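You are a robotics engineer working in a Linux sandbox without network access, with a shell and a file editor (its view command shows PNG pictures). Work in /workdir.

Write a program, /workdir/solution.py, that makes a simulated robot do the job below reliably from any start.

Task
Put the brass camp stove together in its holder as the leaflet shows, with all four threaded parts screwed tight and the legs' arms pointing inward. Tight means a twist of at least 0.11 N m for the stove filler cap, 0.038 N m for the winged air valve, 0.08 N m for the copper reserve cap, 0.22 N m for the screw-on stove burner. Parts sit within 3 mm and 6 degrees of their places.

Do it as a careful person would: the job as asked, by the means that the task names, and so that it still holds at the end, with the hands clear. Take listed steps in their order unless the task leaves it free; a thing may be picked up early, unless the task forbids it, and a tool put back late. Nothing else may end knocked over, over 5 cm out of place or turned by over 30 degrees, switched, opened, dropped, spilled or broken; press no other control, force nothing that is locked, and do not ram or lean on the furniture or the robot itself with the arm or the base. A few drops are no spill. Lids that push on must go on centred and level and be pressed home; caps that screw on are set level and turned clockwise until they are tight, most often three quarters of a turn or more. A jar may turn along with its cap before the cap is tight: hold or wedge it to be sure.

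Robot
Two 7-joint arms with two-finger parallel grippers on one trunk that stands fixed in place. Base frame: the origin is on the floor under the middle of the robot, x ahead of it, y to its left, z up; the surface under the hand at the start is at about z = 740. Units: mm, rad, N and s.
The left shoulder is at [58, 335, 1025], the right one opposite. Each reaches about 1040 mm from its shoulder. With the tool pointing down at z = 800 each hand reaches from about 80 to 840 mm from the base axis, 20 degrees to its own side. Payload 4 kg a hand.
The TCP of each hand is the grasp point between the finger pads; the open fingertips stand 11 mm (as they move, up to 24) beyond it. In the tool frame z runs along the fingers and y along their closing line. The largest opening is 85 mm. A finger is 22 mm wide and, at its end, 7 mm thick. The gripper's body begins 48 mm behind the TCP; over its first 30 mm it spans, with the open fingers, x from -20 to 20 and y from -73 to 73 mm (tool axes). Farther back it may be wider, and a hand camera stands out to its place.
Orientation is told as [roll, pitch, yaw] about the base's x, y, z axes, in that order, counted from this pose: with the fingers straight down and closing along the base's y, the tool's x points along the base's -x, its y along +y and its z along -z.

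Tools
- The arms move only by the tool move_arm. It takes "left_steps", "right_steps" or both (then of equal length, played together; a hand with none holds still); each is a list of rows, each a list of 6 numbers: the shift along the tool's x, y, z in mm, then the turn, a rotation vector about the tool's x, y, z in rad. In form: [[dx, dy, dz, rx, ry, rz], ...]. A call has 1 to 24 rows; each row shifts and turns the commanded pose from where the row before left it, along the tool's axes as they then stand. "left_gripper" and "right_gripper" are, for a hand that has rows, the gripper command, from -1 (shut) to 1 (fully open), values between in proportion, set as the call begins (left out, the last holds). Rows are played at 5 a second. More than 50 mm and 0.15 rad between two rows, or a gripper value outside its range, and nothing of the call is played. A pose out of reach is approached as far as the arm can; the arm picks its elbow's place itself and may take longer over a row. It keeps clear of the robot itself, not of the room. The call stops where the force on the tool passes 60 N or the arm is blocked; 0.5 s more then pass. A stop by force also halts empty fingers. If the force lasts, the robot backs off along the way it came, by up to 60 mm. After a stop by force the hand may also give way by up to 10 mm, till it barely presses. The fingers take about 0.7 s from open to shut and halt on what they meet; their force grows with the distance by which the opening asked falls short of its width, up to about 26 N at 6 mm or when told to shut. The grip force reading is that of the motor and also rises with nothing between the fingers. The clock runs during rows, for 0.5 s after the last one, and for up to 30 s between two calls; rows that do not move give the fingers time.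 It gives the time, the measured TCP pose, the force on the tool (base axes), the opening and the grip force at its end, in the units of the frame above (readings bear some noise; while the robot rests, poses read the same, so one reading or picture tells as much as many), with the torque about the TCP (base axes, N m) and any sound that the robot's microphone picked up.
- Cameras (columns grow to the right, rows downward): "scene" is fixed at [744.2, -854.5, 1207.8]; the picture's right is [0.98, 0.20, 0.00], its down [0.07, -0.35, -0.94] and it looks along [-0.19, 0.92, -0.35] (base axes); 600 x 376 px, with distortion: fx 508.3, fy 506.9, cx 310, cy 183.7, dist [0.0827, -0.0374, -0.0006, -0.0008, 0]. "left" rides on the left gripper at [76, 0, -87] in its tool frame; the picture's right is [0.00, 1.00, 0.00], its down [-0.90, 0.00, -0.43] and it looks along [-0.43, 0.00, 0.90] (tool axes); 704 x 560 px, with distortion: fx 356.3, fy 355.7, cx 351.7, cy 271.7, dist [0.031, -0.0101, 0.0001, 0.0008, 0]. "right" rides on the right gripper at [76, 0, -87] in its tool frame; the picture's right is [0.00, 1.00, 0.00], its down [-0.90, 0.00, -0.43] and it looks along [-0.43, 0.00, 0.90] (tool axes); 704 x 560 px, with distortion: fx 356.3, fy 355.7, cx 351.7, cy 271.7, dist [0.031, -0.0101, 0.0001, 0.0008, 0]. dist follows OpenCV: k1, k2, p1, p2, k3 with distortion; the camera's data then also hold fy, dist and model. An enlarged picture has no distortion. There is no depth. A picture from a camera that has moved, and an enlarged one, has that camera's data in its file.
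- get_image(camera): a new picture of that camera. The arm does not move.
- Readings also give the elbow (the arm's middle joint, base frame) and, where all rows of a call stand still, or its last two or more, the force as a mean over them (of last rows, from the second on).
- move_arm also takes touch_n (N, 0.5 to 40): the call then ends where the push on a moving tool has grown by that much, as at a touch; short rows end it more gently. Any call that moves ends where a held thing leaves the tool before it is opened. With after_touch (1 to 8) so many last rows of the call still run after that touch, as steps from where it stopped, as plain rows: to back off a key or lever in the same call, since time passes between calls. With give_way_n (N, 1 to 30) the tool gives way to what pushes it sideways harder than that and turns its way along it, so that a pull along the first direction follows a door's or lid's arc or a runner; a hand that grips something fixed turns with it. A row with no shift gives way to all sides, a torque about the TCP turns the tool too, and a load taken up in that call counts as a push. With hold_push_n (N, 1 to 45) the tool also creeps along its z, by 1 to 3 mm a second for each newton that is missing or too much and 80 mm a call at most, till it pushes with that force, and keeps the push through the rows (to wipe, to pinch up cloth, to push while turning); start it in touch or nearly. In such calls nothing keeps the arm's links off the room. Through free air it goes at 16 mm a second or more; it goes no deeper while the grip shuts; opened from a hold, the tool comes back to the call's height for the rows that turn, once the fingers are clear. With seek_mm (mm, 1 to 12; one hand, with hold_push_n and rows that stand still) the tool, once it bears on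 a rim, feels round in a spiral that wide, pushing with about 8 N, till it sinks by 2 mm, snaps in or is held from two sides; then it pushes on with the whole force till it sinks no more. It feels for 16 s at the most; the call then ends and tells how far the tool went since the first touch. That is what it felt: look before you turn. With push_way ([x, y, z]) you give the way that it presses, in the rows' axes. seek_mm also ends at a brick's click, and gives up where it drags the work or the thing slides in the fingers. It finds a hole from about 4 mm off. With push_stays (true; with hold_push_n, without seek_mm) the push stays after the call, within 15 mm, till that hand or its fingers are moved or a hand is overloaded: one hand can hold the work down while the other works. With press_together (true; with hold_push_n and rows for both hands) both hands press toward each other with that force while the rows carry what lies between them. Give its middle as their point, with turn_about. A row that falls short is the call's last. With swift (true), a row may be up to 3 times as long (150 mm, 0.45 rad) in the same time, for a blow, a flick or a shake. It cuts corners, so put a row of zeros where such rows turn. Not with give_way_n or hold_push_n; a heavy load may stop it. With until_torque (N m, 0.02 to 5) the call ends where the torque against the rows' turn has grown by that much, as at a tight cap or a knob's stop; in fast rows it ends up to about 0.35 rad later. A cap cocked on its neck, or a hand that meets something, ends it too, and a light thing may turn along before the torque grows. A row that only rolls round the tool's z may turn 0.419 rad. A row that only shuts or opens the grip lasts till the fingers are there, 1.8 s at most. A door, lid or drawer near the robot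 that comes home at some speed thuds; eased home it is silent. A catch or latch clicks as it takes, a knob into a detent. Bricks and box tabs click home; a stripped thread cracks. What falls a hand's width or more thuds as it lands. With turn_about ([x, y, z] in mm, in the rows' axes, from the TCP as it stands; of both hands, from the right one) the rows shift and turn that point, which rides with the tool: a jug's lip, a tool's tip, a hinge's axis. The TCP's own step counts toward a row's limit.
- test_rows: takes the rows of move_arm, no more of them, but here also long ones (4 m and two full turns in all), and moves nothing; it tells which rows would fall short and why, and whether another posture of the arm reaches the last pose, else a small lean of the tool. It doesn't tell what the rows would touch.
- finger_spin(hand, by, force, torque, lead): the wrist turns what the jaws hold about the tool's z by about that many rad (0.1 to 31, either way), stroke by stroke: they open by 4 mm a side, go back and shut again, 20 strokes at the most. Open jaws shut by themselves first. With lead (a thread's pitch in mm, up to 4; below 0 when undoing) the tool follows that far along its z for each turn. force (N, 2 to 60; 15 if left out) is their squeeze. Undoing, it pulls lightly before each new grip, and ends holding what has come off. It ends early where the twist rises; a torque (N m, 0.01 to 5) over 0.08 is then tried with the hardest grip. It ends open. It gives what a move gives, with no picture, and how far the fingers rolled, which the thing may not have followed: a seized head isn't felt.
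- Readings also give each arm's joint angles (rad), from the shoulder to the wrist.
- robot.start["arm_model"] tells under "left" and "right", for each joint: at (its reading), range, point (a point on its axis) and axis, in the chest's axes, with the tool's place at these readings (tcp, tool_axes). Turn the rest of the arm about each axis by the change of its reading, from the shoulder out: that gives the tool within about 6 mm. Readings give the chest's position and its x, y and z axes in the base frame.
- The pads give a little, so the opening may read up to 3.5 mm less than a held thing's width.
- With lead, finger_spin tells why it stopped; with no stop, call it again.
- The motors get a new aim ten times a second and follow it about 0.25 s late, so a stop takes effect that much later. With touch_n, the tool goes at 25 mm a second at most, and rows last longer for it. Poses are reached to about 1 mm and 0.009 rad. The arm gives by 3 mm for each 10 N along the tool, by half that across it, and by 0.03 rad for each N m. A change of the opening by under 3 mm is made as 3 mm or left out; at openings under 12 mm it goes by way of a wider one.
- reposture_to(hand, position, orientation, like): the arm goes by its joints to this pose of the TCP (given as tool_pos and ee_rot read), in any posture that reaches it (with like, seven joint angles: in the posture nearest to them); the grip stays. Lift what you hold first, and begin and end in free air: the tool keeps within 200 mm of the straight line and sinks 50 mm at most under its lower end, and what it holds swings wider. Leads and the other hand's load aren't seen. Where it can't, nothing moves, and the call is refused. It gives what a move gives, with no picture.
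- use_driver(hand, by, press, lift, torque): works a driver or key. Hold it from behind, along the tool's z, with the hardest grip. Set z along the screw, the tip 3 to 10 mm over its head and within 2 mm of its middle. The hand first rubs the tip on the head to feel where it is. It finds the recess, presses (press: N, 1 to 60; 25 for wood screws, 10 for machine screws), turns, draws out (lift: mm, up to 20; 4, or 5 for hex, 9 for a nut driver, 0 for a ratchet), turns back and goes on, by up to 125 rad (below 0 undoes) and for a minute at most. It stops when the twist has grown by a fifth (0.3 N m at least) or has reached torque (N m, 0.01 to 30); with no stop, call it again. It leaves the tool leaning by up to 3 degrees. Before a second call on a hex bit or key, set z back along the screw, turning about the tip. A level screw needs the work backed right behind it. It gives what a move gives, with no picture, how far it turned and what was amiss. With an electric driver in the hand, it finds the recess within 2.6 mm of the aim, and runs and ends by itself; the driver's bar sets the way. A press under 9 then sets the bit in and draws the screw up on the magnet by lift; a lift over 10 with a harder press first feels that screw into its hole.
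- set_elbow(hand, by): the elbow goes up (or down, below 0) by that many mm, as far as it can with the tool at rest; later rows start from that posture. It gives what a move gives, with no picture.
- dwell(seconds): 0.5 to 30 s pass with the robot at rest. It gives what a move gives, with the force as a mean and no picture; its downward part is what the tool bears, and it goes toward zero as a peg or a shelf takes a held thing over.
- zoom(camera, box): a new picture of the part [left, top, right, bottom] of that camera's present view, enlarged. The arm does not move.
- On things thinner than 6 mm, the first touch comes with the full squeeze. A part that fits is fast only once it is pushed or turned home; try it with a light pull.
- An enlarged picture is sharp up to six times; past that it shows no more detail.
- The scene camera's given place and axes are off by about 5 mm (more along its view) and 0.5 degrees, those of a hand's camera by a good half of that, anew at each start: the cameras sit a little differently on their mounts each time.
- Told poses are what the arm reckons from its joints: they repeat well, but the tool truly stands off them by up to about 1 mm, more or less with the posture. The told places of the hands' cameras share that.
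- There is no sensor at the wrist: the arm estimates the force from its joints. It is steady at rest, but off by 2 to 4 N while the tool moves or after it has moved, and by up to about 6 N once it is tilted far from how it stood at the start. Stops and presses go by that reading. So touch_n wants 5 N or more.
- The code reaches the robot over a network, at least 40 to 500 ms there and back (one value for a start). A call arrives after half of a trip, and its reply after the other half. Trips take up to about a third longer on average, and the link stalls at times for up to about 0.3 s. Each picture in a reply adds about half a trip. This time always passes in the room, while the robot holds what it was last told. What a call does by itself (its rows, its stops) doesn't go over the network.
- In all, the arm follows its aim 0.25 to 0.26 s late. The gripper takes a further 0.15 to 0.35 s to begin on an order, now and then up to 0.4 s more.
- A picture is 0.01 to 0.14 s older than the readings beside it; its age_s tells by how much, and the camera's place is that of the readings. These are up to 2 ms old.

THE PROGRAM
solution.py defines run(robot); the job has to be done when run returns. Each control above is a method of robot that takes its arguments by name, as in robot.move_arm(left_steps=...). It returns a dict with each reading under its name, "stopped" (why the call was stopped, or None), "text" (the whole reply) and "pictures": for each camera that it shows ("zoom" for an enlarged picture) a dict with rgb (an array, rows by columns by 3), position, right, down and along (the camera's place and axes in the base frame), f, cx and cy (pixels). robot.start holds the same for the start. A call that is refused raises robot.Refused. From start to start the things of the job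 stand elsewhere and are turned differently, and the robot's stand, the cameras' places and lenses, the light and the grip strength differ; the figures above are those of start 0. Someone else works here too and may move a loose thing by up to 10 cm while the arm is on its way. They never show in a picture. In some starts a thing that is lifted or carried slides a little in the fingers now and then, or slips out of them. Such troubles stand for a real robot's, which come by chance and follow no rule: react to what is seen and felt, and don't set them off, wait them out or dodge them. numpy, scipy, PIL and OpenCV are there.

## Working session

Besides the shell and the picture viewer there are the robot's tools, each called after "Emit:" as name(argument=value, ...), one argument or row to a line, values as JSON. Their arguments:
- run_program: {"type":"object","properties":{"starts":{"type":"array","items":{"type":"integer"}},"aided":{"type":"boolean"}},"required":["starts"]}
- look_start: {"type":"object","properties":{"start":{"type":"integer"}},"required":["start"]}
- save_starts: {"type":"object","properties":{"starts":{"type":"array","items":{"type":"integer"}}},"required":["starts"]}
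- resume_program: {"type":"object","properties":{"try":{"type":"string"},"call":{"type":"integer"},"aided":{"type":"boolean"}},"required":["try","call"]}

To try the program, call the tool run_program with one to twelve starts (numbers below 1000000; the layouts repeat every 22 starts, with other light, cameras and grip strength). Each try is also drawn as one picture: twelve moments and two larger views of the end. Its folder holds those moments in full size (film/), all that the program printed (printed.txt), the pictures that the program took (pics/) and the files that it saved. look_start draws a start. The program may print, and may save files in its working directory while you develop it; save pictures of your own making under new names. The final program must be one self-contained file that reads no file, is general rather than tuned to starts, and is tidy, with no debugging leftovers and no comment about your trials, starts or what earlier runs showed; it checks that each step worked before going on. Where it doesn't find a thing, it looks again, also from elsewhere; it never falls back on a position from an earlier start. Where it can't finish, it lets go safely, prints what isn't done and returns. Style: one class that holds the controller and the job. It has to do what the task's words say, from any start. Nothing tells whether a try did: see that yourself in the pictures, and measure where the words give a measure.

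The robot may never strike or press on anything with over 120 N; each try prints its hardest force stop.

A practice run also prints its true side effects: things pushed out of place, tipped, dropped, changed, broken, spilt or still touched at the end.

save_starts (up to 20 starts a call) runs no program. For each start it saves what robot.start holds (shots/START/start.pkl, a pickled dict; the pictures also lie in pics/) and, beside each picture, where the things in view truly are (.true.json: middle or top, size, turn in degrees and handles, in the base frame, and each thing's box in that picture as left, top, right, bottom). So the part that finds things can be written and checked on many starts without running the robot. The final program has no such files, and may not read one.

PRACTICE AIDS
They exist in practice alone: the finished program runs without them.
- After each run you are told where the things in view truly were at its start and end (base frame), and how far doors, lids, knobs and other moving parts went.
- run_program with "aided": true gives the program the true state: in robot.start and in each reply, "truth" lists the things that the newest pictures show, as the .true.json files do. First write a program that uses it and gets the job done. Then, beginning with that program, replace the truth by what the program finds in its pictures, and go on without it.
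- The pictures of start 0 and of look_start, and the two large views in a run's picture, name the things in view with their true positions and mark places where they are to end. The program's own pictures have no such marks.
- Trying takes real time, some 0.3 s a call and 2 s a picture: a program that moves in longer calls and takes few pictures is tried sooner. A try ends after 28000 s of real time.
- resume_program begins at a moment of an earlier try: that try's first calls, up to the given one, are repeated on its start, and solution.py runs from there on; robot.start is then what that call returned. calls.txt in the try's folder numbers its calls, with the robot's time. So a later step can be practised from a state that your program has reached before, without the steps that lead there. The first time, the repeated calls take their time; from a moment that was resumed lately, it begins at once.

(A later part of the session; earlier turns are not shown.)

```bash
cd /workdir && ls && cat build.sh && wc -l src/*.py && cat dev/force_straighten.py && ls runs | tail -20
```

```text
__pycache__
build.sh
dev
pics
runs
shots
solution.py
src
start0
#!/bin/sh
# build.sh [dev files...]
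cd /workdir; cat src/[0-8]*.py "$@" > solution.py; python3 -m py_compile solution.py
    12 src/00_head.py
   219 src/10_geometry.py
   127 src/20_things.py
   238 src/30_arm.py
   217 src/35_grasp.py
   501 src/40_vision.py
   672 src/50_job.py
  1986 total

# practice only: the leg fallback is run on every leg once it is in
_mount2 = StoveJob.mount
def mount(self, part):
    _mount2(self, part)
    if part.kind is LEG:
        part.done = False
        try: self.straighten(part)
        except RuntimeError as e: print('STRAIGHTEN FAILED', e); self.recover()
        _mount2(self, part)
StoveJob.mount = mount
036_start12
036_start14
036_start2
036_start3
036_start5
036_start6
036_start8
036_start9
037_start0
037_start1
037_start10
037_start11
037_start13
037_start14
037_start15
037_start17
037_start4
037_start6
037_start7
037_start8
```

```bash
cd /workdir && cat src/50_job.py
```

```text
# ---------------------------------------------------------------- the job

class StoveJob:
    """Works with one arm at a time and keeps track of where everything is.

    A step that goes wrong raises RuntimeError; the part is then looked for and tried again.
    """

    def __init__(self, robot):
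        self.robot, self.reply = robot, dict(robot.start)
        self.hand, self.still, self.held, self.taken_at, self.aim = "left", True, None, None, np.eye(4)
        self.lenses = {camera: make_view(robot.start["pictures"][camera]) for camera in CAMERAS}
        self.mounts = {camera: np.linalg.inv(self.carrier(camera)) @ self.lenses[camera].pose for camera in CAMERAS}
        self.offsets = {camera: np.zeros(3) for camera in CAMERAS}
        self.whites = {camera: np.zeros(3) for camera in CAMERAS}
        self.body, self.fixtures, self.marks = None, [], np.zeros((0, 3))
        self.parts = [Record(kind=kind, seat=kind.seats[ORDER[:i].count(kind)], pose=None, last=None, hole=None,
                             leads=[], failures=[], lain=[], done=False, tight=False) for i, kind in enumerate(ORDER)]

    # ------------------------------------------------------------ moving

    def call(self, control, **arguments):
        try:
            self.reply.update(getattr(self.robot, control)(**arguments))
        except self.robot.Refused as refusal:
            raise RuntimeError(f"{control} was refused: {refusal}") from refusal
        self.still = control in ("dwell", "zoom")
        if self.held and self.opening() < self.held.width - 4.5:
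            part, self.held = self.held, None
            part.pose, part.last = None, self.tool()[:3, 3]
            raise RuntimeError("it slipped in the fingers")
        return self.reply["stopped"]

    def carrier(self, camera):
        """The pose, as the robot tells it, of what a camera is fixed to: a hand's tool or the base."""
        if camera not in SIDES:
            return np.eye(4)
        axes = Rotation.from_euler("xyz", self.reply[camera + "_ee_rot"]).as_matrix()
        return frame(self.reply[camera + "_tool_pos"], axes) @ POINTING_DOWN

    def tool(self):
        return shifted(self.carrier(self.hand), self.offsets[self.hand])

    def opening(self):
        return float(np.clip(self.reply[self.hand + "_finger_gap"], 0, FULL_OPENING))

    def rows(self, rows, **options):
        return self.call("move_arm", **{self.hand + "_steps": np.array(rows, float).tolist()}, **options)

    def play(self, poses, step=48, **options):
        """Moves from where the tool is through the poses and tells why it stopped, if it did."""
        rows = []
        for start, goal in zip([self.tool(), *poses], poses):
            count = int(max(gap_between(start, goal) / step, turn_size(start, goal) / .146)) + 1
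            way = between(start, goal, count)
            rows += [[*(np.linalg.inv(a) @ b)[:3, 3], *turn_between(a, b)] for a, b in zip(way, way[1:])]
        for first in range(0, len(rows), 24):
            if self.rows(rows[first:first + 24], **options):
                break
        return self.reply["stopped"]

    def settle(self, goal):
        """Takes out what is left between the tool and a pose that it has nearly reached."""
        for _ in range(3):
            if gap_between(self.tool(), goal) < .3 and turn_size(self.tool(), goal) < .005:
                break
            self.play([goal], 5)

    def grip(self, opening):
        opening = min(opening, FULL_OPENING)
        if abs(opening - self.opening()) > 2:
            self.rows([np.zeros(6)], **{self.hand + "_gripper": 2 * opening / FULL_OPENING - 1})

    def obstacles(self, *but):
        solids = [*self.fixtures, *(placed(BODY.solids, self.body) if self.body is not None else [])]
        for part in self.parts:
            if part.pose is not None and not any(part is other for other in (self.held, *but)):
                solids += placed(part.kind.shape.solids, part.pose)
        return solids

    def balls(self):
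        balls = hand_balls(self.opening())
        return np.vstack([balls, load_balls(self.held.kind, self.held.in_hand)]) if self.held else balls

    def room(self, tool):
        """How far the hand, as open as it is, would be from everything known at this pose."""
        return clearance(self.hand, tool[None], hand_balls(self.opening()), self.obstacles())[0]

    def travel(self, goal):
        """Goes to a pose in free air along a way that is clear of everything known."""
        self.aim = goal
        for attempt in range(3):
            joints = self.reply[self.hand + "_joint angles"]
            if attempt > bool(self.held) or (min(joints[1], joints[5]) < 0 and not self.held):
                self.unwind()
            way = route(self.hand, self.tool(), goal, self.balls(), self.obstacles(), bool(self.held))
            if way is None:
                raise RuntimeError("there is no clear way")
            self.play(way)
            if gap_between(self.tool(), goal) < 6 and turn_size(self.tool(), goal) < .04:
                return
        raise RuntimeError("the arm did not get there")

    def unwind(self):
        """Brings an arm that is wound up back into the posture that the routes are planned for."""
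        high = raised(self.hand, self.tool(), max(1080 - self.tool()[2, 3], 0))
        self.play(route(self.hand, self.tool(), high, self.balls(), self.obstacles(), False) or [high])
        goal = parking(self.hand)
        self.call("reposture_to", hand=self.hand, position=goal[:3, 3].tolist(),
                  orientation=Rotation.from_matrix((goal @ POINTING_DOWN)[:3, :3]).as_euler("xyz").tolist(),
                  like=posture(self.hand, goal[None]).joints[0].tolist())

    def use(self, hand):
        """Parks the other arm and makes this one the working arm."""
        self.hand = next(other for other in SIDES if other != hand)
        if gap_between(self.tool(), parking(self.hand)) > 30:
            self.travel(parking(self.hand))
        self.hand = hand

    # ------------------------------------------------------------ looking

    def snap(self, camera, box):
        if not self.still:
            self.call("dwell", seconds=.5)
        self.call("zoom", camera=camera, box=[int(round(v)) for v in box])
        view = make_view(self.reply["pictures"]["zoom"], placed(hand_solids(self.opening()), self.tool()))
        view.camera, view.carrier = camera, self.carrier(camera)
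        return self.corrected(view)

    def corrected(self, view):
        """The picture with what has been learnt about its camera applied."""
        view.pose = shifted(view.carrier, self.offsets[view.camera]) @ self.mounts[view.camera]
        view.white = self.whites[view.camera]
        return view

    def look(self, point, radius, camera=None):
        """An enlarged picture of what lies within radius of the point, by the working hand or another camera."""
        camera = camera or self.hand
        lens = self.lenses[camera]
        p = apply(np.linalg.inv(self.carrier(camera) @ self.mounts[camera]), point - self.offsets[camera])
        half = lens.size * np.clip(radius * lens.f[0] / max(p[2], 50) / lens.size[1], 1 / 12, 1 / 2)
        corner = np.clip(p[:2] / max(p[2], 50) * lens.f + lens.centre - half, 0, lens.size - 2 * half)
        return self.snap(camera, [*corner, *(corner + 2 * half)])

    def side_view(self, pose, kind):
        """The scene camera's picture of the stove and of a part on or over it."""
        half = max(apply(pose, kind.shape.points)[:, 2].max() - self.body[2, 3], 100) / 2
        return self.look(self.body[:3, 3] + Z * (half + 10), half + 25, "scene")

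    def look_round(self, points, radius, backs, count, but=(), lowest=0, **wishes):
        """Yields pictures of the points from several sides; the hand stays above any part that is not yet found."""
        if any(part.pose is None for part in self.parts):
            lowest = max(lowest, TABLE + 135)
        poses = standpoints(self.hand, points.mean(0), backs, self.balls(), self.obstacles(), lowest)
        for pose in pick_standpoints(self.hand, poses, self.tool(), points, self.obstacles(*but), count + 2, **wishes):
            if count:
                try:
                    self.travel(pose)
                except RuntimeError:
                    continue
                count -= 1
                yield self.look(points.mean(0), radius)

    def overview(self, hand):
        """Pictures of the whole table from well above all that stands on it."""
        self.use(hand)
        width, height = self.lenses[hand].size
        for x, pitch, share in ((540, -28, 1), (420, 12, .57), (560, 0, .57), (700, -18, .57)):
            self.travel(attitude(0, pitch, (x, 10 + 160 * SIDES[hand], 1060)))
            for left in sorted({0, 1 - share}):
                yield self.snap(hand, [left * width, 0, (left + share) * width, share * height])

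    def scan(self, middles):
        """Pictures of the table round each of these places, from two or three sides."""
        for middle in middles:
            self.use(self.handiest(middle))
            yield from self.look_round(middle + lattice((-80, 0, 80), (-80, 0, 80), [15]), 170, (190, 250, 310),
                                       2 if len(middles) > 1 else 3, lowest=925)

    def calibrate(self, hand, earlier):
        """Learns from the fingers and the body how a hand's camera sits; tells where that hand finds the body."""
        self.use(hand)
        points = apply(self.body, [(0, 0, 100), (30, 0, 80), (-30, 0, 80)])
        views = list(self.look_round(points, 105, (110, 170, 260), 4, lowest=925, twist=.8))
        body = self.body
        self.mounts[hand] = by_fingers = mount_by_fingers([self.lenses[hand], *earlier, *views], self.mounts[hand])
        for _ in range(2):
            body, self.mounts[hand] = calibrate([self.corrected(view) for view in views], body, by_fingers)
        if fit(BODY, body, views, (1, 1, 1, .2, .2, 1), (.8, .5)).share < .3:
            raise LookupError("the stove's body was not found")
        return body

    def calibrate_scene(self):
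        view = self.look(self.body[:3, 3] + Z * 45, 90, "scene")
        shifts = lattice(spread(30, 2), spread(30, 2)) @ view.pose[:3, :3].T
        seen = search(BODY_IN_HOLDER, [self.body], shifts, [view], 2)
        seen = fit(BODY, seen[0].pose, [view], (6, 6, 6, .4, .4, .4), (2, 1.5, 1, .7, .5, .4))
        self.mounts["scene"] = self.body @ np.linalg.inv(seen.pose) @ view.pose

    def survey_stove(self):
        """Finds the stove's body and the leaflet, calibrates the cameras and gives the pictures from above."""
        for view in self.lenses.values():
            view.white = greyest(view.levels[3].reshape(-1, 3))
        views = [view for hand in SIDES for view in self.overview(hand)]
        for view in views:
            view.white = self.lenses[view.camera].white
        every = [*self.lenses.values(), *views]
        self.body = find_large(BODY_IN_HOLDER, "brass", BODY_FOOT, every)[0].pose
        ring = np.array([apply(self.body @ turned(Z, at), (radius, 0, -9))
                         for radius in (130, 160, 190) for at in range(0, 360, 6)])
        for camera, lens in self.lenses.items():
            own = [lens, *(view for view in views if view.camera == camera)]
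            greys = [colours(view, ring, 2)[shows(view, ring, self.obstacles())] + view.white for view in own]
            self.whites[camera] = lens.white = greyest(np.vstack(greys))
        every = [*self.lenses.values(), *map(self.corrected, views)]
        leaflet = find_leaflet(every, self.obstacles())
        self.fixtures = [s for x, y in ((8, -8), (-8, -8)) for s in placed(LEAFLET.solids, leaflet @ frame((x, y, 0)))]
        self.fixtures += placed(HOLDER.solids, self.body)
        bodies = {hand: self.calibrate(hand, [view for view in views if view.camera == hand])
                  for hand in reversed(SIDES)}
        self.body = between(*bodies.values(), 2)[1]
        self.body[2, 3] = BODY_FOOT
        self.offsets.update({hand: (self.body - body)[:3, 3] for hand, body in bodies.items()})
        self.fixtures[-len(HOLDER.solids):] = placed(HOLDER.solids, self.body)
        self.marks = apply(self.body, HOLDER.points)
        self.calibrate_scene()
        return [self.corrected(view) for view in views if view.f[0] > 1.2 * self.lenses[view.camera].f[0]]

    def survey_board(self, board, fittings, views):
        """Finds a wooden board and which way round it lies."""
        pose = find_large(board, "wood", TABLE, views, self.obstacles())[0].pose
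        pose = max(pose, pose @ turned(Z, 180),
                   key=lambda each: fit(fittings, each, views, (2, 2, 0, 0, 0, 1), (1.5, 1, .6)).share)
        self.fixtures += placed(board.solids + fittings.solids, pose)
        self.marks = np.vstack([self.marks, apply(pose, board.points)])
        return pose

    def survey(self):
        """Finds the stove, what stands round it and all the loose parts."""
        views = self.survey_stove()
        rack = self.survey_board(RACK, RACK_FITTINGS, views)
        self.survey_board(BOARD, BOARD_FITTINGS, views)
        area = chart(views, self.body[:3, 3], 470, self.obstacles())
        self.fixtures += heaps(area)
        for part, block in zip([part for part in self.parts if part.kind is LEG], LEG_BLOCKS):
            part.pose = part.hole = rack @ block
        for kind in (RING, BURNER, CUP, WINDSHIELD, OUTER, INNER, VALVE, RESERVE, FILLER):
            part = self.parts[ORDER.index(kind)]
            spots = lures(kind, area, self.marks, self.obstacles())
            part.leads = [each.pose for each in hunt(kind, spots, views, self.obstacles())]
            self.locate(part)

    def handiest(self, point):
        """The hand that gets over a point best; the working one is preferred as long as it reaches."""
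        def ease(hand):
            room = posture(hand, attitude(0, 0, point + Z * 60)[None]).span_room[0]
            return min(room, .7) + .45 * (hand == self.hand and room > .08)
        return max(SIDES, key=ease)

    def inspect(self, part, pose):
        """Looks closely at where a part should be and gives the best fit of it there."""
        kind, middle = part.kind, apply(pose, part.kind.shape.middle)
        self.use(self.handiest(middle))
        points = middle + lattice((-.4, .4), (-.4, .4), [.2]) * kind.size
        views, others, found = [], self.obstacles(part), Record(pose=pose, score=0)
        for view in self.look_round(points, kind.size + 22, kind.size + np.array([85, 130, 175]), 3, [part],
                                    axis=Z if kind is LEG else pose[:3, 2]):
            views.append(view)
            if len(views) > 1:
                found = closest_fit(kind, pose, views, others)
                if found.score > .48 and found.sure:
                    break
        if found.score > .3 and gap_between(found.pose, self.body @ part.seat) < 25:
            views.append(self.side_view(found.pose, kind))
< truncated lines 277-386 >
    def pick(self, part, move):
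        """Takes hold of a part and lifts it; a leg is first stood upright, lest it jam in its hole."""
        self.use(move.hand)
        part.pose = grounded(part.kind, part.pose, self.fixtures)
        tool = self.reach_for(part, move.tool, move.width + 2 * move.gap)
        tips = apply(tool, lattice((-11, 11), (-move.width / 2, move.width / 2), [fingertip(move.width)]))
        if move.width < 30 and (tips - ground(self.fixtures, tips))[:, 2].min() < 2:
            if self.play([shifted(tool, -Z * 5)], .7, touch_n=5):
                self.play([shifted(self.tool(), Z * 1.2)])
        self.grip(0)
        if not -4 < self.opening() - move.width < 2:
            self.let_go(move.width + 2 * move.gap)
            raise RuntimeError("the fingers did not close on it as they should")
        part.in_hand = squeezed(np.linalg.inv(move.end) @ move.place, np.linalg.inv(self.tool()) @ part.pose)
        part.width, self.held = move.width, part
        if part.kind is LEG and part.pose[2, 2] > .99:
            self.settle(plumb(part.pose, 10) @ np.linalg.inv(part.in_hand))
        self.taken_at = self.tool()
        self.play([shifted(self.tool(), Z * 32)], 10)

    def let_go(self, opening):
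        """Opens the fingers and draws them back."""
        if self.held:
            self.held.pose, self.held = self.tool() @ self.held.in_hand, None
        self.grip(opening)
        self.taken_at = None
        self.play([self.tool() @ BACK], 15)

    def holding(self, move, place):
        """The tool pose that brings the held part to a place, turned about its axis as the move had it."""
        tool = place @ np.linalg.inv(self.held.in_hand)
        if self.held.kind.thread or len(self.held.kind.rolls) > 2 or not move.goal.final:
            rolls = range(0, 360, 3) if self.held.kind.thread and move.goal.final else self.held.kind.rolls
            tools = [place @ turned(Z, roll) @ np.linalg.inv(self.held.in_hand) for roll in rolls]
            tool = min(tools, key=lambda each: turn_size(each, move.end))
        return tool

    def feel_in(self, tool, seek):
        """If the held part has caught on a rim above this tool pose, feels round for the way in."""
        if self.tool()[2, 3] - tool[2, 3] > 2.2:
            self.rows(np.zeros((3, 6)), hold_push_n=8, seek_mm=seek, push_way=(-self.tool()[2, :3]).tolist())
            x, y, z = (self.tool() - tool)[:3, 3]
            tool = shifted(tool, np.array([x, y, 0]) / max(np.hypot(x, y), 1))
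            self.play([shifted(tool, Z * (z + .5))], 2)
            self.play([shifted(tool, -Z * 3)], 2, touch_n=5)

    def set_down(self, tool, opening):
        """Lowers what the fingers hold until it rests, about at this tool pose, and lets go."""
        self.travel(shifted(tool, Z * 25))
        if not self.play([shifted(tool, Z * 5)], 10, touch_n=7):
            self.play([shifted(tool, -Z * 4)], .8, touch_n=5)
        if self.held and self.held.kind is LEG and (tool @ self.held.in_hand)[2, 2] > .99:
            self.feel_in(tool, 4)
        self.let_go(opening)

    def put_aside(self, move):
        """Sets the held part down on the table, for a better grasp; as planned if it has turned too far in the hand."""
        kind = self.held.kind
        self.travel(shifted(move.end, Z * 28))
        self.refit_held([self.look(apply(self.tool() @ self.held.in_hand, kind.shape.middle), kind.size + 18)])
        tool = self.holding(move, move.place)
        fits = self.room(shifted(tool, Z * 3)) > -.7 and posture(self.hand, tool[None]).slack[0] > 0
        self.set_down(tool if fits else move.end, move.width + 2 * move.gap)

    def put_on(self, move):
        """Sets the held part on its seat, after a look at how it is held and where the body stands."""
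        part, kind = self.held, self.held.kind
        on_body = np.linalg.inv(self.body) @ move.place
        for seek in (3, 4, 6):
            self.travel(shifted(self.holding(move, self.body @ on_body), Z * move.goal.rise))
            pose = self.tool() @ part.in_hand
            views = [self.look((2 * apply(pose, kind.shape.middle) + self.body[:3, 3] + Z * 66) / 3, 75),
                     self.side_view(pose, kind)]
            self.refit_held(views)
            self.refit_body(views)
            tool = self.holding(move, self.body @ on_body)
            if self.room(tool) < -.7:
                raise RuntimeError("the hand has no room the way it holds it")
            above = shifted(tool, Z * (kind.mouth + 3 - on_body[2, 3]))
            if not self.play([above], 10, touch_n=7):
                self.settle(above)
                self.play([shifted(tool, -Z * 3)], 2 if move.goal.rise < 40 else 4, touch_n=5)
            self.feel_in(tool, seek)
            if self.tool()[2, 3] - tool[2, 3] < 3:
                return self.let_go(move.width + 2 * move.gap)
            self.play([shifted(self.tool(), Z * (above[2, 3] + 5 - self.tool()[2, 3]))], 4)
        raise RuntimeError("it does not go onto its seat")

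    def straighten(self, part):
        """Pinches the arm of a leg that stands in its socket, which turns it inward, and presses the leg home."""
        above = max(self.misfit(part)[1], 0)
        pinch = self.body @ part.seat @ frame((19, 0, 115 + above))
        self.use(self.handiest(pinch[:3, 3]))
        leans, ways, _ = lattice((0, 10, 20, 30), (0, 180)).T
        tools = np.array([pinch @ turned(Y, lean) @ attitude(way, 0, Z * fingertip(5))
                          for lean, way in zip(leans, ways)])
        short = np.maximum(.05 - approach_slack(self.hand, tools, 0), 0)
        tool = tools[np.argmin(effort(self.hand, tools, self.tool()) + leans / 2 + 999 * short)]
        self.grip(28)
        self.travel(tool @ BACK)
        self.play([tool], 5, touch_n=7)
        self.settle(tool)
        self.grip(0)
        self.play([shifted(tool, -Z * (above + 1))], 1.5, touch_n=5)
        self.let_go(24)

    def wrist_twist(self):
        return self.reply[self.hand + "_joint angles"][6] * SIDES[self.hand]

    def wrist_moment(self):
        return self.reply[self.hand + "_moment"][2]

    def twist(self, by, lead=0.0, pace=.25, **options):
        """Rolls the tool clockwise about its own axis; tells how far it got."""
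        count, start = int(np.ceil(abs(by) / pace)), heading(self.tool()[:3, 0])
        self.rows([(0, 0, lead * by / count, 0, 0, by / count)] * count, **options)
        rolled = np.radians(start - heading(self.tool()[:3, 0]))
        return (rolled + .5) % (2 * np.pi) - .5

    def regrip(self, centre, opening, turn, period):
        """Opens, winds the wrist back by turn and as many periods as it can, and shuts; gives the idle moment."""
        self.grip(opening)
        turn -= period * np.floor((self.wrist_twist() + turn + 2.4) / period)
        goal = attitude(heading(-self.tool()[:3, 0]) - np.degrees(turn), 0, centre)
        if abs(turn) > .2:
            self.twist(turn, pace=.4)
        self.play([goal], 5)
        idle = self.wrist_moment()
        self.grip(0)
        return idle

    def twist_borne(self, kind, steps, idle):
        """Turns on by small steps until the part resists well, opens, and gives the twist that this took off."""
        felt = [idle]
        for _ in range(steps):
            self.twist(.035 if kind is VALVE else .07, pace=.04)
            felt.append(self.wrist_moment())
            if felt[-1] > np.median(felt[:-1]) + kind.thread.tight + .28:
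                break
        self.grip(self.opening() + 10)
        return felt[-1] - self.wrist_moment()

    def screw(self, part):
        """Turns a part that sits on its thread clockwise and tells whether it got tight.

        The pads slip on a round cap well above the twist asked for. The valve is run down by the ends of
        its wing, where they slip too, and is then tightened by the wing's faces.
        """
        kind, width, winged = part.kind, part.kind.holds[0].width, part.kind is VALVE
        part.pose = plumb(part.pose)
        self.use(self.handiest(apply(part.pose, Z * kind.holds[0].band[1])))
        above, lead = max(self.misfit(part)[1], 0), kind.thread.pitch / (2 * np.pi)
        centre = twisting_centre(self.hand, kind, part.pose, above, self.obstacles(part))
        yaws = heading(part.pose[:3, 1]) + np.array([0, 180]) if winged else ANY_ROLL
        tools = np.array([attitude(yaw, 0, centre) for yaw in yaws])
        arm = posture(self.hand, tools)
        tool = tools[np.argmin(abs(arm.wrist_angles[:, 2] + 1.3) + effort(self.hand, tools, self.tool()) / 4)]
        centre, idle = self.reach_for(part, tool, width + 10)[:3, 3], self.wrist_moment()
        self.grip(0)
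        if self.opening() < 2:
            raise RuntimeError("the fingers closed on nothing")
        self.rows([(0, 0, 1, 0, 0, 0)])
        rolled, blind, tight = 0, (min(above, kind.thread.run) + (-1 if winged else 1)) / lead, False
        while not tight and rolled < above / lead + 16:
            here = centre - Z * min(rolled * lead + .7, above + .3)
            if self.wrist_twist() > 1.7 or self.opening() > width + 4:
                idle = self.regrip(here, width + 10, 0, np.pi if winged else .1)
            stroke = min(2.4 - self.wrist_twist(), 1.25 if winged else 4.8)
            if rolled < blind:
                rolled += max(self.twist(min(stroke, max(blind - rolled, .5)), lead), .3)
            else:
                rolled += max(self.twist(stroke, lead, until_torque=.24), .3)
            flipped = self.opening() < width - 4
            if flipped and not winged:
                break
            if winged and (self.reply["stopped"] or flipped):
                idle = self.regrip(here, width + 10, 0 if flipped else 1.15, np.pi)
                tight = self.twist_borne(kind, 42 if flipped else 20, idle) > kind.thread.tight + .15
                if not tight:
                    self.regrip(here, width + 10, np.pi / 2, np.pi)
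            elif self.reply["stopped"]:
                tight = self.twist_borne(kind, 4, idle) > kind.thread.tight + .02
        part.pose = frame(part.pose[:3, 3] - Z * above) @ turned(Z, heading(self.tool()[:3, 0]))
        self.let_go(width + 10)
        return tight

    def misfit(self, part):
        """How far a part is from its seat: sideways and upward (mm), tilted and turned (degrees)."""
        off = np.linalg.inv(self.body @ part.seat) @ part.pose
        period = 360 / len(part.kind.rolls) if part.kind in (LEG, RING) else 1e-6
        return (np.linalg.norm(apply(off, part.kind.shape.middle)[:2]), off[2, 3], angle(off[:3, 2], Z),
                abs((heading(off[:3, 0]) + period / 2) % period - period / 2))

    def seated(self, part, play):
        """Tells whether a part is down on its seat and, unless a thread centres it, within play of the middle."""
        aside, above, tilt, turn = self.misfit(part)
        if part.kind.thread:
            return aside < 4 and -3 < above < 1.7
        return aside < play and abs(above) < 2.5 and tilt < 5 and turn < 4.5

    def recover(self):
        """After a setback: sets down what is still between the fingers and draws the hand clear."""
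        if self.taken_at is not None and self.opening() > 2:
            try:
                self.set_down(self.taken_at, self.opening() + 10)
            except RuntimeError:
                if self.opening() > 2:
                    self.play([shifted(self.tool(), -Z * (self.tool()[2, 3] - TABLE))], 5, touch_n=5)
        if self.held or self.opening() < 2 or self.reply[self.hand + "_grasp_force"] > 8:
            self.let_go(self.opening() + 12)
        self.taken_at = None

    def advance(self, part):
        """Moves a loose part onto its seat, or one step toward that."""
        move = self.plan(part)
        if move is None:
            raise RuntimeError("there is no way to take hold of it")
        self.pick(part, move)
        part.lain.append(part.pose)
        (self.put_on if move.goal.final else self.put_aside)(move)

    def mount(self, part):
        """Brings one part onto its seat and tightens it, with a look at it after every move."""
        kind, screwed = part.kind, 0
        for attempt in range(18):
            try:
                self.locate(part)
                aside, above, tilt, _ = self.misfit(part)
                play = min(1.3 + .4 * attempt, 2.6) if kind in (WINDSHIELD, RING) else 2.6
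                if self.seated(part, play) and (not kind.thread or part.tight or screwed > 2):
                    part.done = True
                    return
                if screwed > 4:
                    break
                set_level = kind.thread and aside < 2.8 and above < kind.thread.run + 2.5 and tilt < 6
                if set_level or screwed and aside < 8:
                    screwed += 1
                    part.tight = self.screw(part)
                elif kind is LEG and aside < 6 and above < 18 and tilt < 8:
                    self.straighten(part)
                else:
                    self.advance(part)
            except RuntimeError as setback:
                print(f"Setback with the {kind.name}: {setback}.")
                part.failures.append((self.hand, self.aim))
                self.recover()
        raise LookupError(f"the {kind.name} could not be brought onto its seat")

    def review(self):
        """Looks over the finished stove and notes any outer part that has left its seat."""
        self.use(self.handiest(self.body[:3, 3]))
        points = apply(self.body, lattice((-50, 50), (-50, 50), [175]))
        views = list(self.look_round(points, 125, (150, 210), 2)) + [self.side_view(self.parts[-1].pose, RING)]
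        self.refit_body(views)
        for part in self.parts:
            if part.kind in (WINDSHIELD, LEG, RING):
                others = self.obstacles(part)
                found = fit(part.kind.shape, part.pose, views, (1, 1, .5, 1, 1, 1.5), (.8, .5, .4), others)
                part.pose = found.pose
                part.done = found.share > .3 and self.seated(part, 3)

    def withdraw(self):
        """Lets go of everything and parks both arms."""
        try:
            self.recover()
            for hand in SIDES:
                self.use(hand)
        except RuntimeError as setback:
            print(f"The arms could not be parked: {setback}.")

    def run(self):
        try:
            self.survey()
            for part in self.parts:
                self.mount(part)
            self.review()
        except (LookupError, RuntimeError) as trouble:
            print(f"Stopped: {trouble}.")
        self.withdraw()
        missing = [f"{'making sure of the twist on' if part.done else 'seating'} the {part.kind.name}"
                   for part in self.parts if not part.done or part.kind.thread and not part.tight]
        print("Not done: " + ", ".join(missing) + "." if missing else "The stove is put together.")


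def run(robot):
    StoveJob(robot).run()
```

```bash
cd /workdir && sed -n 272,390p src/50_job.py; cat dev/wrap.py; tail -15 solution.py
```

```text
                found = closest_fit(kind, pose, views, others)
                if found.score > .48 and found.sure:
                    break
        if found.score > .3 and gap_between(found.pose, self.body @ part.seat) < 25:
            views.append(self.side_view(found.pose, kind))
            refined = fit(kind.shape, found.pose, views, (1, 1, 2, 2, 2, 2), (1, .6, .4, .3), others)
            part.pose = found.pose = refined.pose
            self.refit_body(views)
        return found

    def guesses(self, part):
        """Yields poses in which a part may be: where it was, then what new pictures near and far suggest."""
        if part.pose is not None:
            part.last = part.pose[:3, 3]
            yield part.pose
        elif part.last is not None and np.linalg.norm((part.last - self.body[:3, 3])[:2]) < 110:
            yield self.body @ part.seat
        while part.leads:
            yield part.leads.pop(0)
        regions, on_tank = [(apply(self.body, lattice((-200, 20, 240), (-150, 90))), 470)], []
        if part.last is not None:
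            regions.insert(0, (part.last[None], 200))
            on_tank = [(spot, .35) for spot in apply(self.body, TANK_TOP) if np.hypot(*(spot - part.last)[:2]) < 110]
        for middles, reach in regions:
            middles = ground([], middles)
            views, others = list(self.scan(middles)), self.obstacles(part)
            spots = lures(part.kind, chart(views, middles.mean(0), reach, others), self.marks, others)
            yield from (each.pose for each in hunt(part.kind, spots + on_tank, views, others))

    def locate(self, part):
        """Finds out exactly how a part lies."""
        fits = []
        for pose in self.guesses(part):
            part.pose = pose
            fits.append(self.inspect(part, pose))
            if max(each.score for each in fits) > (.48 if part.leads else .38):
                break
        best = max(fits, key=lambda each: each.score, default=None)
        if best is None or best.score < .3:
            part.pose = None
            raise LookupError(f"the {part.kind.name} was not found")
        part.pose, part.leads = best.pose, []

    def refit_body(self, views):
        """Follows the body, which can shift a little in its holder, with all that is mounted on it."""
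        others = [s for part in self.parts if part.pose is not None for s in placed(
            part.kind.shape.solids, self.tool() @ part.in_hand if part is self.held else part.pose)]
        near, far = (fit(BODY, self.body, views, (2, 2, 0, 0, 0, 2), steps, others)
                     for steps in ((.5, .4, .3), (1.5, 1, .6, .4, .3)))
        found = far if far.share > near.share + .04 else near
        if found.share > .2 and found.count > 40:
            body = found.pose if gap_between(found.pose, self.body) > 1.8 else between(self.body, found.pose, 2)[1]
            for part in self.parts:
                if part.done:
                    part.pose = body @ np.linalg.inv(self.body) @ part.pose
            self.body = body
        return found

    def refit_held(self, views):
        """Measures how the held part sits between the fingers."""
        part, tool = self.held, self.tool()
        found = held_fit(part.kind, tool, part.in_hand, views, self.obstacles())
        if found.share > .25:
            part.in_hand = np.linalg.inv(tool) @ found.pose
        return found

    # ------------------------------------------------------------ handling

    def arms(self, part):
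        """What the planning has to know of each arm: where it starts, what speaks against it and where it failed."""
        arms = []
        for hand in SIDES:
            failures = [pose for other, pose in part.failures if other == hand]
            start = self.tool() if hand == self.hand else attitude(0, 0, part.pose[:3, 3] + Z * 100)
            extra = 8 * (hand != self.hand) + 4 * len(failures)
            arms.append(Record(hand=hand, start=start, failures=failures, extra=extra))
        return arms

    def plan(self, part):
        """The next move of a part: onto a free seat of its kind, else to where it can be taken better, else None."""
        kind, arms, solids = part.kind, self.arms(part), self.obstacles(part)
        pose = grounded(kind, part.pose, self.fixtures)
        most = 400 if kind is LEG else 80 if pose[2, 2] > .8 else 34
        for other in (each for each in self.parts if each.kind is kind and not each.done):
            seat = seat_goal(kind, self.body @ other.seat)
            move = plan_move(arms, kind, pose, [(seat, most)], solids)
            if move:
                part.seat, other.seat = other.seat, part.seat
                return move
        spots = free_spots(kind, self.body, self.marks, solids)
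        goals = [aside_goal(arms, kind, spots, solids, [*part.lain, pose])] if len(spots) else []
        goals.append(rack_goal(part.hole) if kind is LEG else seat)
        return plan_move(arms, kind, pose, [(goal, 400) for goal in goals], solids)

    def reach_for(self, part, tool, opening):
        """Brings the open fingers round a part, after a last look at it, and gives the corrected tool pose."""
        kind = part.kind
        self.grip(min(opening, self.opening()) if self.room(tool @ BACK) > 4 else opening)
        self.travel(tool @ BACK)
        self.grip(opening)
        view = self.look(apply(part.pose, kind.shape.middle), kind.size + 14)
        turn_shows = len(kind.rolls) < 7 or part.pose[2, 2] < .9
        found = fit(kind.shape, part.pose, [view], (2, 2, .6, .3, .3, 2 * turn_shows), (1.2, .8, .5, .3, .25),
                    self.obstacles(part))
        if found.share < .25 or gap_between(found.pose, part.pose) > 4:
            raise RuntimeError("it is no longer where it was")
        tool, part.pose = found.pose @ np.linalg.inv(part.pose) @ tool, found.pose
        self.play([tool @ frame((0, 0, -30))], 10)
        self.play([tool], 4, touch_n=7)
        if gap_between(self.tool(), tool) > 3:
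            self.play([tool @ BACK], 15)
            raise RuntimeError("the fingers met something on the way to it")
        self.settle(tool)
        return tool

    def pick(self, part, move):
        """Takes hold of a part and lifts it; a leg is first stood upright, lest it jam in its hole."""
        self.use(move.hand)
        part.pose = grounded(part.kind, part.pose, self.fixtures)


# ================= development only
import re, pickle, time, traceback, base64, zlib
np.set_printoptions(precision=1, suppress=True, linewidth=200)
LOG = []; STATES = {}; RESUME = None; VERBOSE = False
NAMES = {'stove filler cap': FILLER, 'copper reserve cap': RESERVE, 'winged air valve': VALVE, 'spirit cup': CUP,
         'screw-on stove burner': BURNER, 'inner flame cap': INNER, 'black outer flame cap': OUTER,
         'stove windshield': WINDSHIELD, 'stove leg': LEG, 'iron pot ring': RING}
CALLS = [0]; TAG = ['']; T0 = time.time()
def wrap(name, before=None, after=None):
    old = getattr(StoveJob, name)
    def new(self, *a, **k):
        s = before(self, *a, **k) if before else None
        out = old(self, *a, **k)
        if after: after(self, out, s, *a, **k)
        return out
    setattr(StoveJob, name, new)
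def rv(a, b): return np.degrees(turn_between(a, b))
import builtins
def note(*a):
    with open('log.txt', 'a') as f: builtins.print(*a, file=f)
def print(*a): note(*a); builtins.print(*a)
def say(self, *a): note(f"{CALLS[0]:4d} {self.reply['t']:5.0f}", *a)
def _count(self, *a, **k): CALLS[0] += 1
def _called(self, out, s, control, **a):
    h = self.hand; opts = {k: v for k, v in a.items() if not k.endswith('steps') and k not in ('box', 'camera', 'push_way')}
    extra = [l for l in self.reply['text'].split('\n') if any(w in l for w in ('sound', 'felt', 'rolled', 'went', 'crack', 'thud', 'heard'))]
    if out or extra or VERBOSE or 'hold_push_n' in a or 'until_torque' in a or a.get('touch_n') == 5:
        say(self, '  ', *[f'{k[:5]}={v}' for k, v in opts.items()], self.tool()[:3, 3], 'F', np.array(self.reply[h + '_wrist_force']), 'Mz', self.reply[h + '_moment'][2], 'gap', self.opening(), re.sub(r'stopped in row (\d+) \(\w+ hand\): (.{0,24}).*', r'r\1 \2', out or ''), *[x[-40:] for x in extra])
wrap('call', _count, _called)
def _snapped(self, v, s, cam, box):
    LOG.append(dict(tag=TAG[0], call=CALLS[0], camera=cam, hand=self.hand, tool=self.tool(), opening=self.opening(), mount=self.mounts[cam], offset=self.offsets[cam], white=self.whites[cam], body=self.body,
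                    held=self.held and (self.held.kind.name, self.held.in_hand), parts=[p.pose for p in self.parts], joints=self.reply[self.hand + '_joint angles']))
wrap('snap', None, _snapped)
def state(self):
    return dict(hand=self.hand, aim=self.aim, mounts=dict(self.mounts), offsets=dict(self.offsets), whites=dict(self.whites), body=self.body, fixtures=[vars(s) for s in self.fixtures], marks=self.marks, taken_at=self.taken_at,
                lenses={h: dict(f=l.f, centre=l.centre, size=l.size) for h, l in self.lenses.items()},
                held=[i for i, p in enumerate(self.parts) if p is self.held], parts=[{k: v for k, v in vars(p).items() if k != 'kind'} for p in self.parts])
def _locate(self, part):
    STATES[CALLS[0]] = state(self); TAG[0] = part.kind.name; flush()
    say(self, '==', part.kind.name, f'real {time.time() - T0:.0f}')
    if self.reply['t'] > TIME_LIMIT: raise LookupError('TIME')
wrap('locate', _locate)
def _inspected(self, f, s, part, pose):
    old = part.pose; part.pose = f.pose; m = np.array(self.misfit(part)); part.pose = old
    say(self, ' found' if f.score > .4 else ' WEAK', self.hand[0], f.pose[:3, 3], f'tilt {angle(f.pose[:3, 2], Z):.1f}', *(['misfit', m] if m[0] < 15 else [f'moved {gap_between(pose, f.pose):.0f}']), LASTFIT)
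wrap('inspect', None, _inspected)
LASTFIT = []
_closest = closest_fit
def closest_fit(kind, pose, views, others):
    f = _closest(kind, pose, views, others); LASTFIT[:] = [len(views), *(round(float(x), 2) for x in (f.score, f.share, f.tint)), *([] if f.sure else ['unsure'])]; return f
_hunt = hunt
def hunt(kind, *a):
    F = _hunt(kind, *a); note('hunt', kind.name, [(apply(f.pose, kind.shape.middle).round().astype(int).tolist(), round(float(f.promise), 2)) for f in F[:2]]); return F
_large = find_large
def find_large(thing, colour, *a):
    F = _large(thing, colour, *a); note('large', colour, F[0].pose[:2, 3], f'{heading(F[0].pose[:3, 0]):.0f} {F[0].score:.2f}'); return F
wrap('calibrate', lambda self, h, e: TAG.__setitem__(0, 'cal'), lambda self, b, s, h, e: say(self, 'cal', h, b[:3, 3], (np.linalg.inv(CAMERA) @ self.mounts[h])[:3, 3], rv(CAMERA, self.mounts[h]), LASTSHARE))
LASTSHARE = []
_cal = calibrate
def calibrate(views, body, m):
    out = _cal(views, body, m); LASTSHARE[:] = [round(fit(BODY, out[0], [v], (.01,) * 6, (.4,)).share, 2) for v in views]; return out
wrap('straighten', lambda self, p: say(self, ' STRAIGHTEN'))
SETBACKS = [0]
def _recovered(self, o, s):
    SETBACKS[0] += 1
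    if SETBACKS[0] == STOP_AT_SETBACK: raise LookupError('SETBACKS')
wrap('recover', lambda self: say(self, ' RECOVER', self.opening(), self.reply[self.hand + '_grasp_force']), _recovered)
wrap('review', lambda self: TAG.__setitem__(0, 'review'), lambda self, o, s: say(self, 'review', [np.array(self.misfit(p)) for p in self.parts[7:]]))
def _planned(self, p, s, *a):
    if p is None: return say(self, ' no plan')
    G = np.linalg.inv(p.place) @ p.end
    say(self, f" plan {p.hand[0]} {'seat' if p.goal.final else p.place[:3, 3]} {angle(p.place[:3, 2], Z):.0f} cost {p.cost:.0f} w {p.width:.0f} gap {p.gap} lean {angle(-p.tool[:3, 2], Z):.0f}/{angle(-p.end[:3, 2], Z):.0f} tip {apply(G, [0, 0, fingertip(p.width)])} {time.time() - s:.0f}s")
wrap('plan', lambda *a: time.time(), _planned)
wrap('reach_for', lambda self, part, *a: part.pose, lambda self, t, s, part, *a: say(self, ' reach: part moved', (part.pose - s)[:3, 3], 'err', (self.tool() - t)[:3, 3]))
wrap('pick', None, lambda self, o, s, part, m: say(self, ' picked', self.opening()))
wrap('refit_held', lambda self, v: self.held.in_hand, lambda self, f, s, v: say(self, ' held', (self.held.in_hand - s)[:3, 3], np.degrees(Rotation.from_matrix(self.held.in_hand[:3, :3] @ s[:3, :3].T).as_rotvec()), f'{f.share:.2f} {f.count}'))
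wrap('refit_body', lambda self, v: self.body, lambda self, f, s, v: say(self, ' body', (self.body - s)[:3, 3], f'{rv(s, self.body)[2]:.1f} {f.share:.2f} {f.count}'))
wrap('let_go', lambda self, o: self.held and say(self, ' let go at', (np.linalg.inv(self.body) @ self.tool() @ self.held.in_hand)[:3, 3]))
MZ = []
wrap('twist', None, lambda self, o, s, *a, **k: MZ.append(self.reply[self.hand + '_moment'][2]))
wrap('twist_borne', lambda *a: MZ.clear(), lambda self, o, s, k, n, idle: say(self, f' borne {o:.2f} idle {idle} open {self.wrist_moment()}', MZ[-6:], len(MZ)))
wrap('screw', None, lambda self, o, s, p: say(self, ' tight?', o))
wrap('unwind', lambda self: say(self, 'UNWIND', self.reply['stopped'], self.reply[self.hand + '_joint angles']))
_route = route
def route(*a):
    w = _route(*a)
    if w is None: note('NO ROUTE', a[0], a[1][:3, 3], a[2][:3, 3], clearance(a[0], np.array(a[1:3]), a[3], a[4]), a[5])
    return w
def flush():
    pickle.dump(LOG, open('log.pkl', 'wb')); pickle.dump(STATES, open('states.pkl', 'wb'))
def restore(robot):
    call, S = pickle.loads(zlib.decompress(base64.b64decode(RESUME))); CALLS[0] = call
    job = StoveJob.__new__(StoveJob); job.robot, job.reply, job.still, job.held = robot, dict(robot.start), False, None
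    job.parts = [Record(kind=kind, tight=True, lain=[], seat=kind.seats[ORDER[:i].count(kind)]) for i, kind in enumerate(ORDER)]
    for k, v in S.items():
        if k not in ('parts', 'held', 'fixtures'): setattr(job, k, v)
    job.fixtures = [Record(**s) for s in S['fixtures']]; job.lenses = {h: Record(**l) for h, l in S['lenses'].items()}
    for p, d in zip(job.parts, S['parts']): vars(p).update(d)
    if 'FIX' in globals(): FIX(job)
    return job
TAG[0] = 'over'; UNTIL = 12; STOP_AT_SETBACK = 8; TIME_LIMIT = 3200
_mount = StoveJob.mount
def mount(self, part):
    if not part.done:
        if [p is part for p in self.parts].index(True) >= UNTIL: raise LookupError('UNTIL')
        _mount(self, part)
StoveJob.mount = mount
def run(robot):
    try:
        if RESUME and robot.start['t'] > 1: job = restore(robot); job.survey = lambda: None
        else: job = StoveJob(robot)
        job.run()
    except Exception:
        print(traceback.format_exc())
    flush(); print('calls', CALLS[0], 'real', round(time.time() - T0), 'sim', job.reply['t'])
        job.run()
    except Exception:
        print(traceback.format_exc())
    flush(); print('calls', CALLS[0], 'real', round(time.time() - T0), 'sim', job.reply['t'])

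# practice only: the leg fallback is run on every leg once it is in
_mount2 = StoveJob.mount
def mount(self, part):
    _mount2(self, part)
    if part.kind is LEG:
        part.done = False
        try: self.straighten(part)
        except RuntimeError as e: print('STRAIGHTEN FAILED', e); self.recover()
        _mount2(self, part)
StoveJob.mount = mount
```

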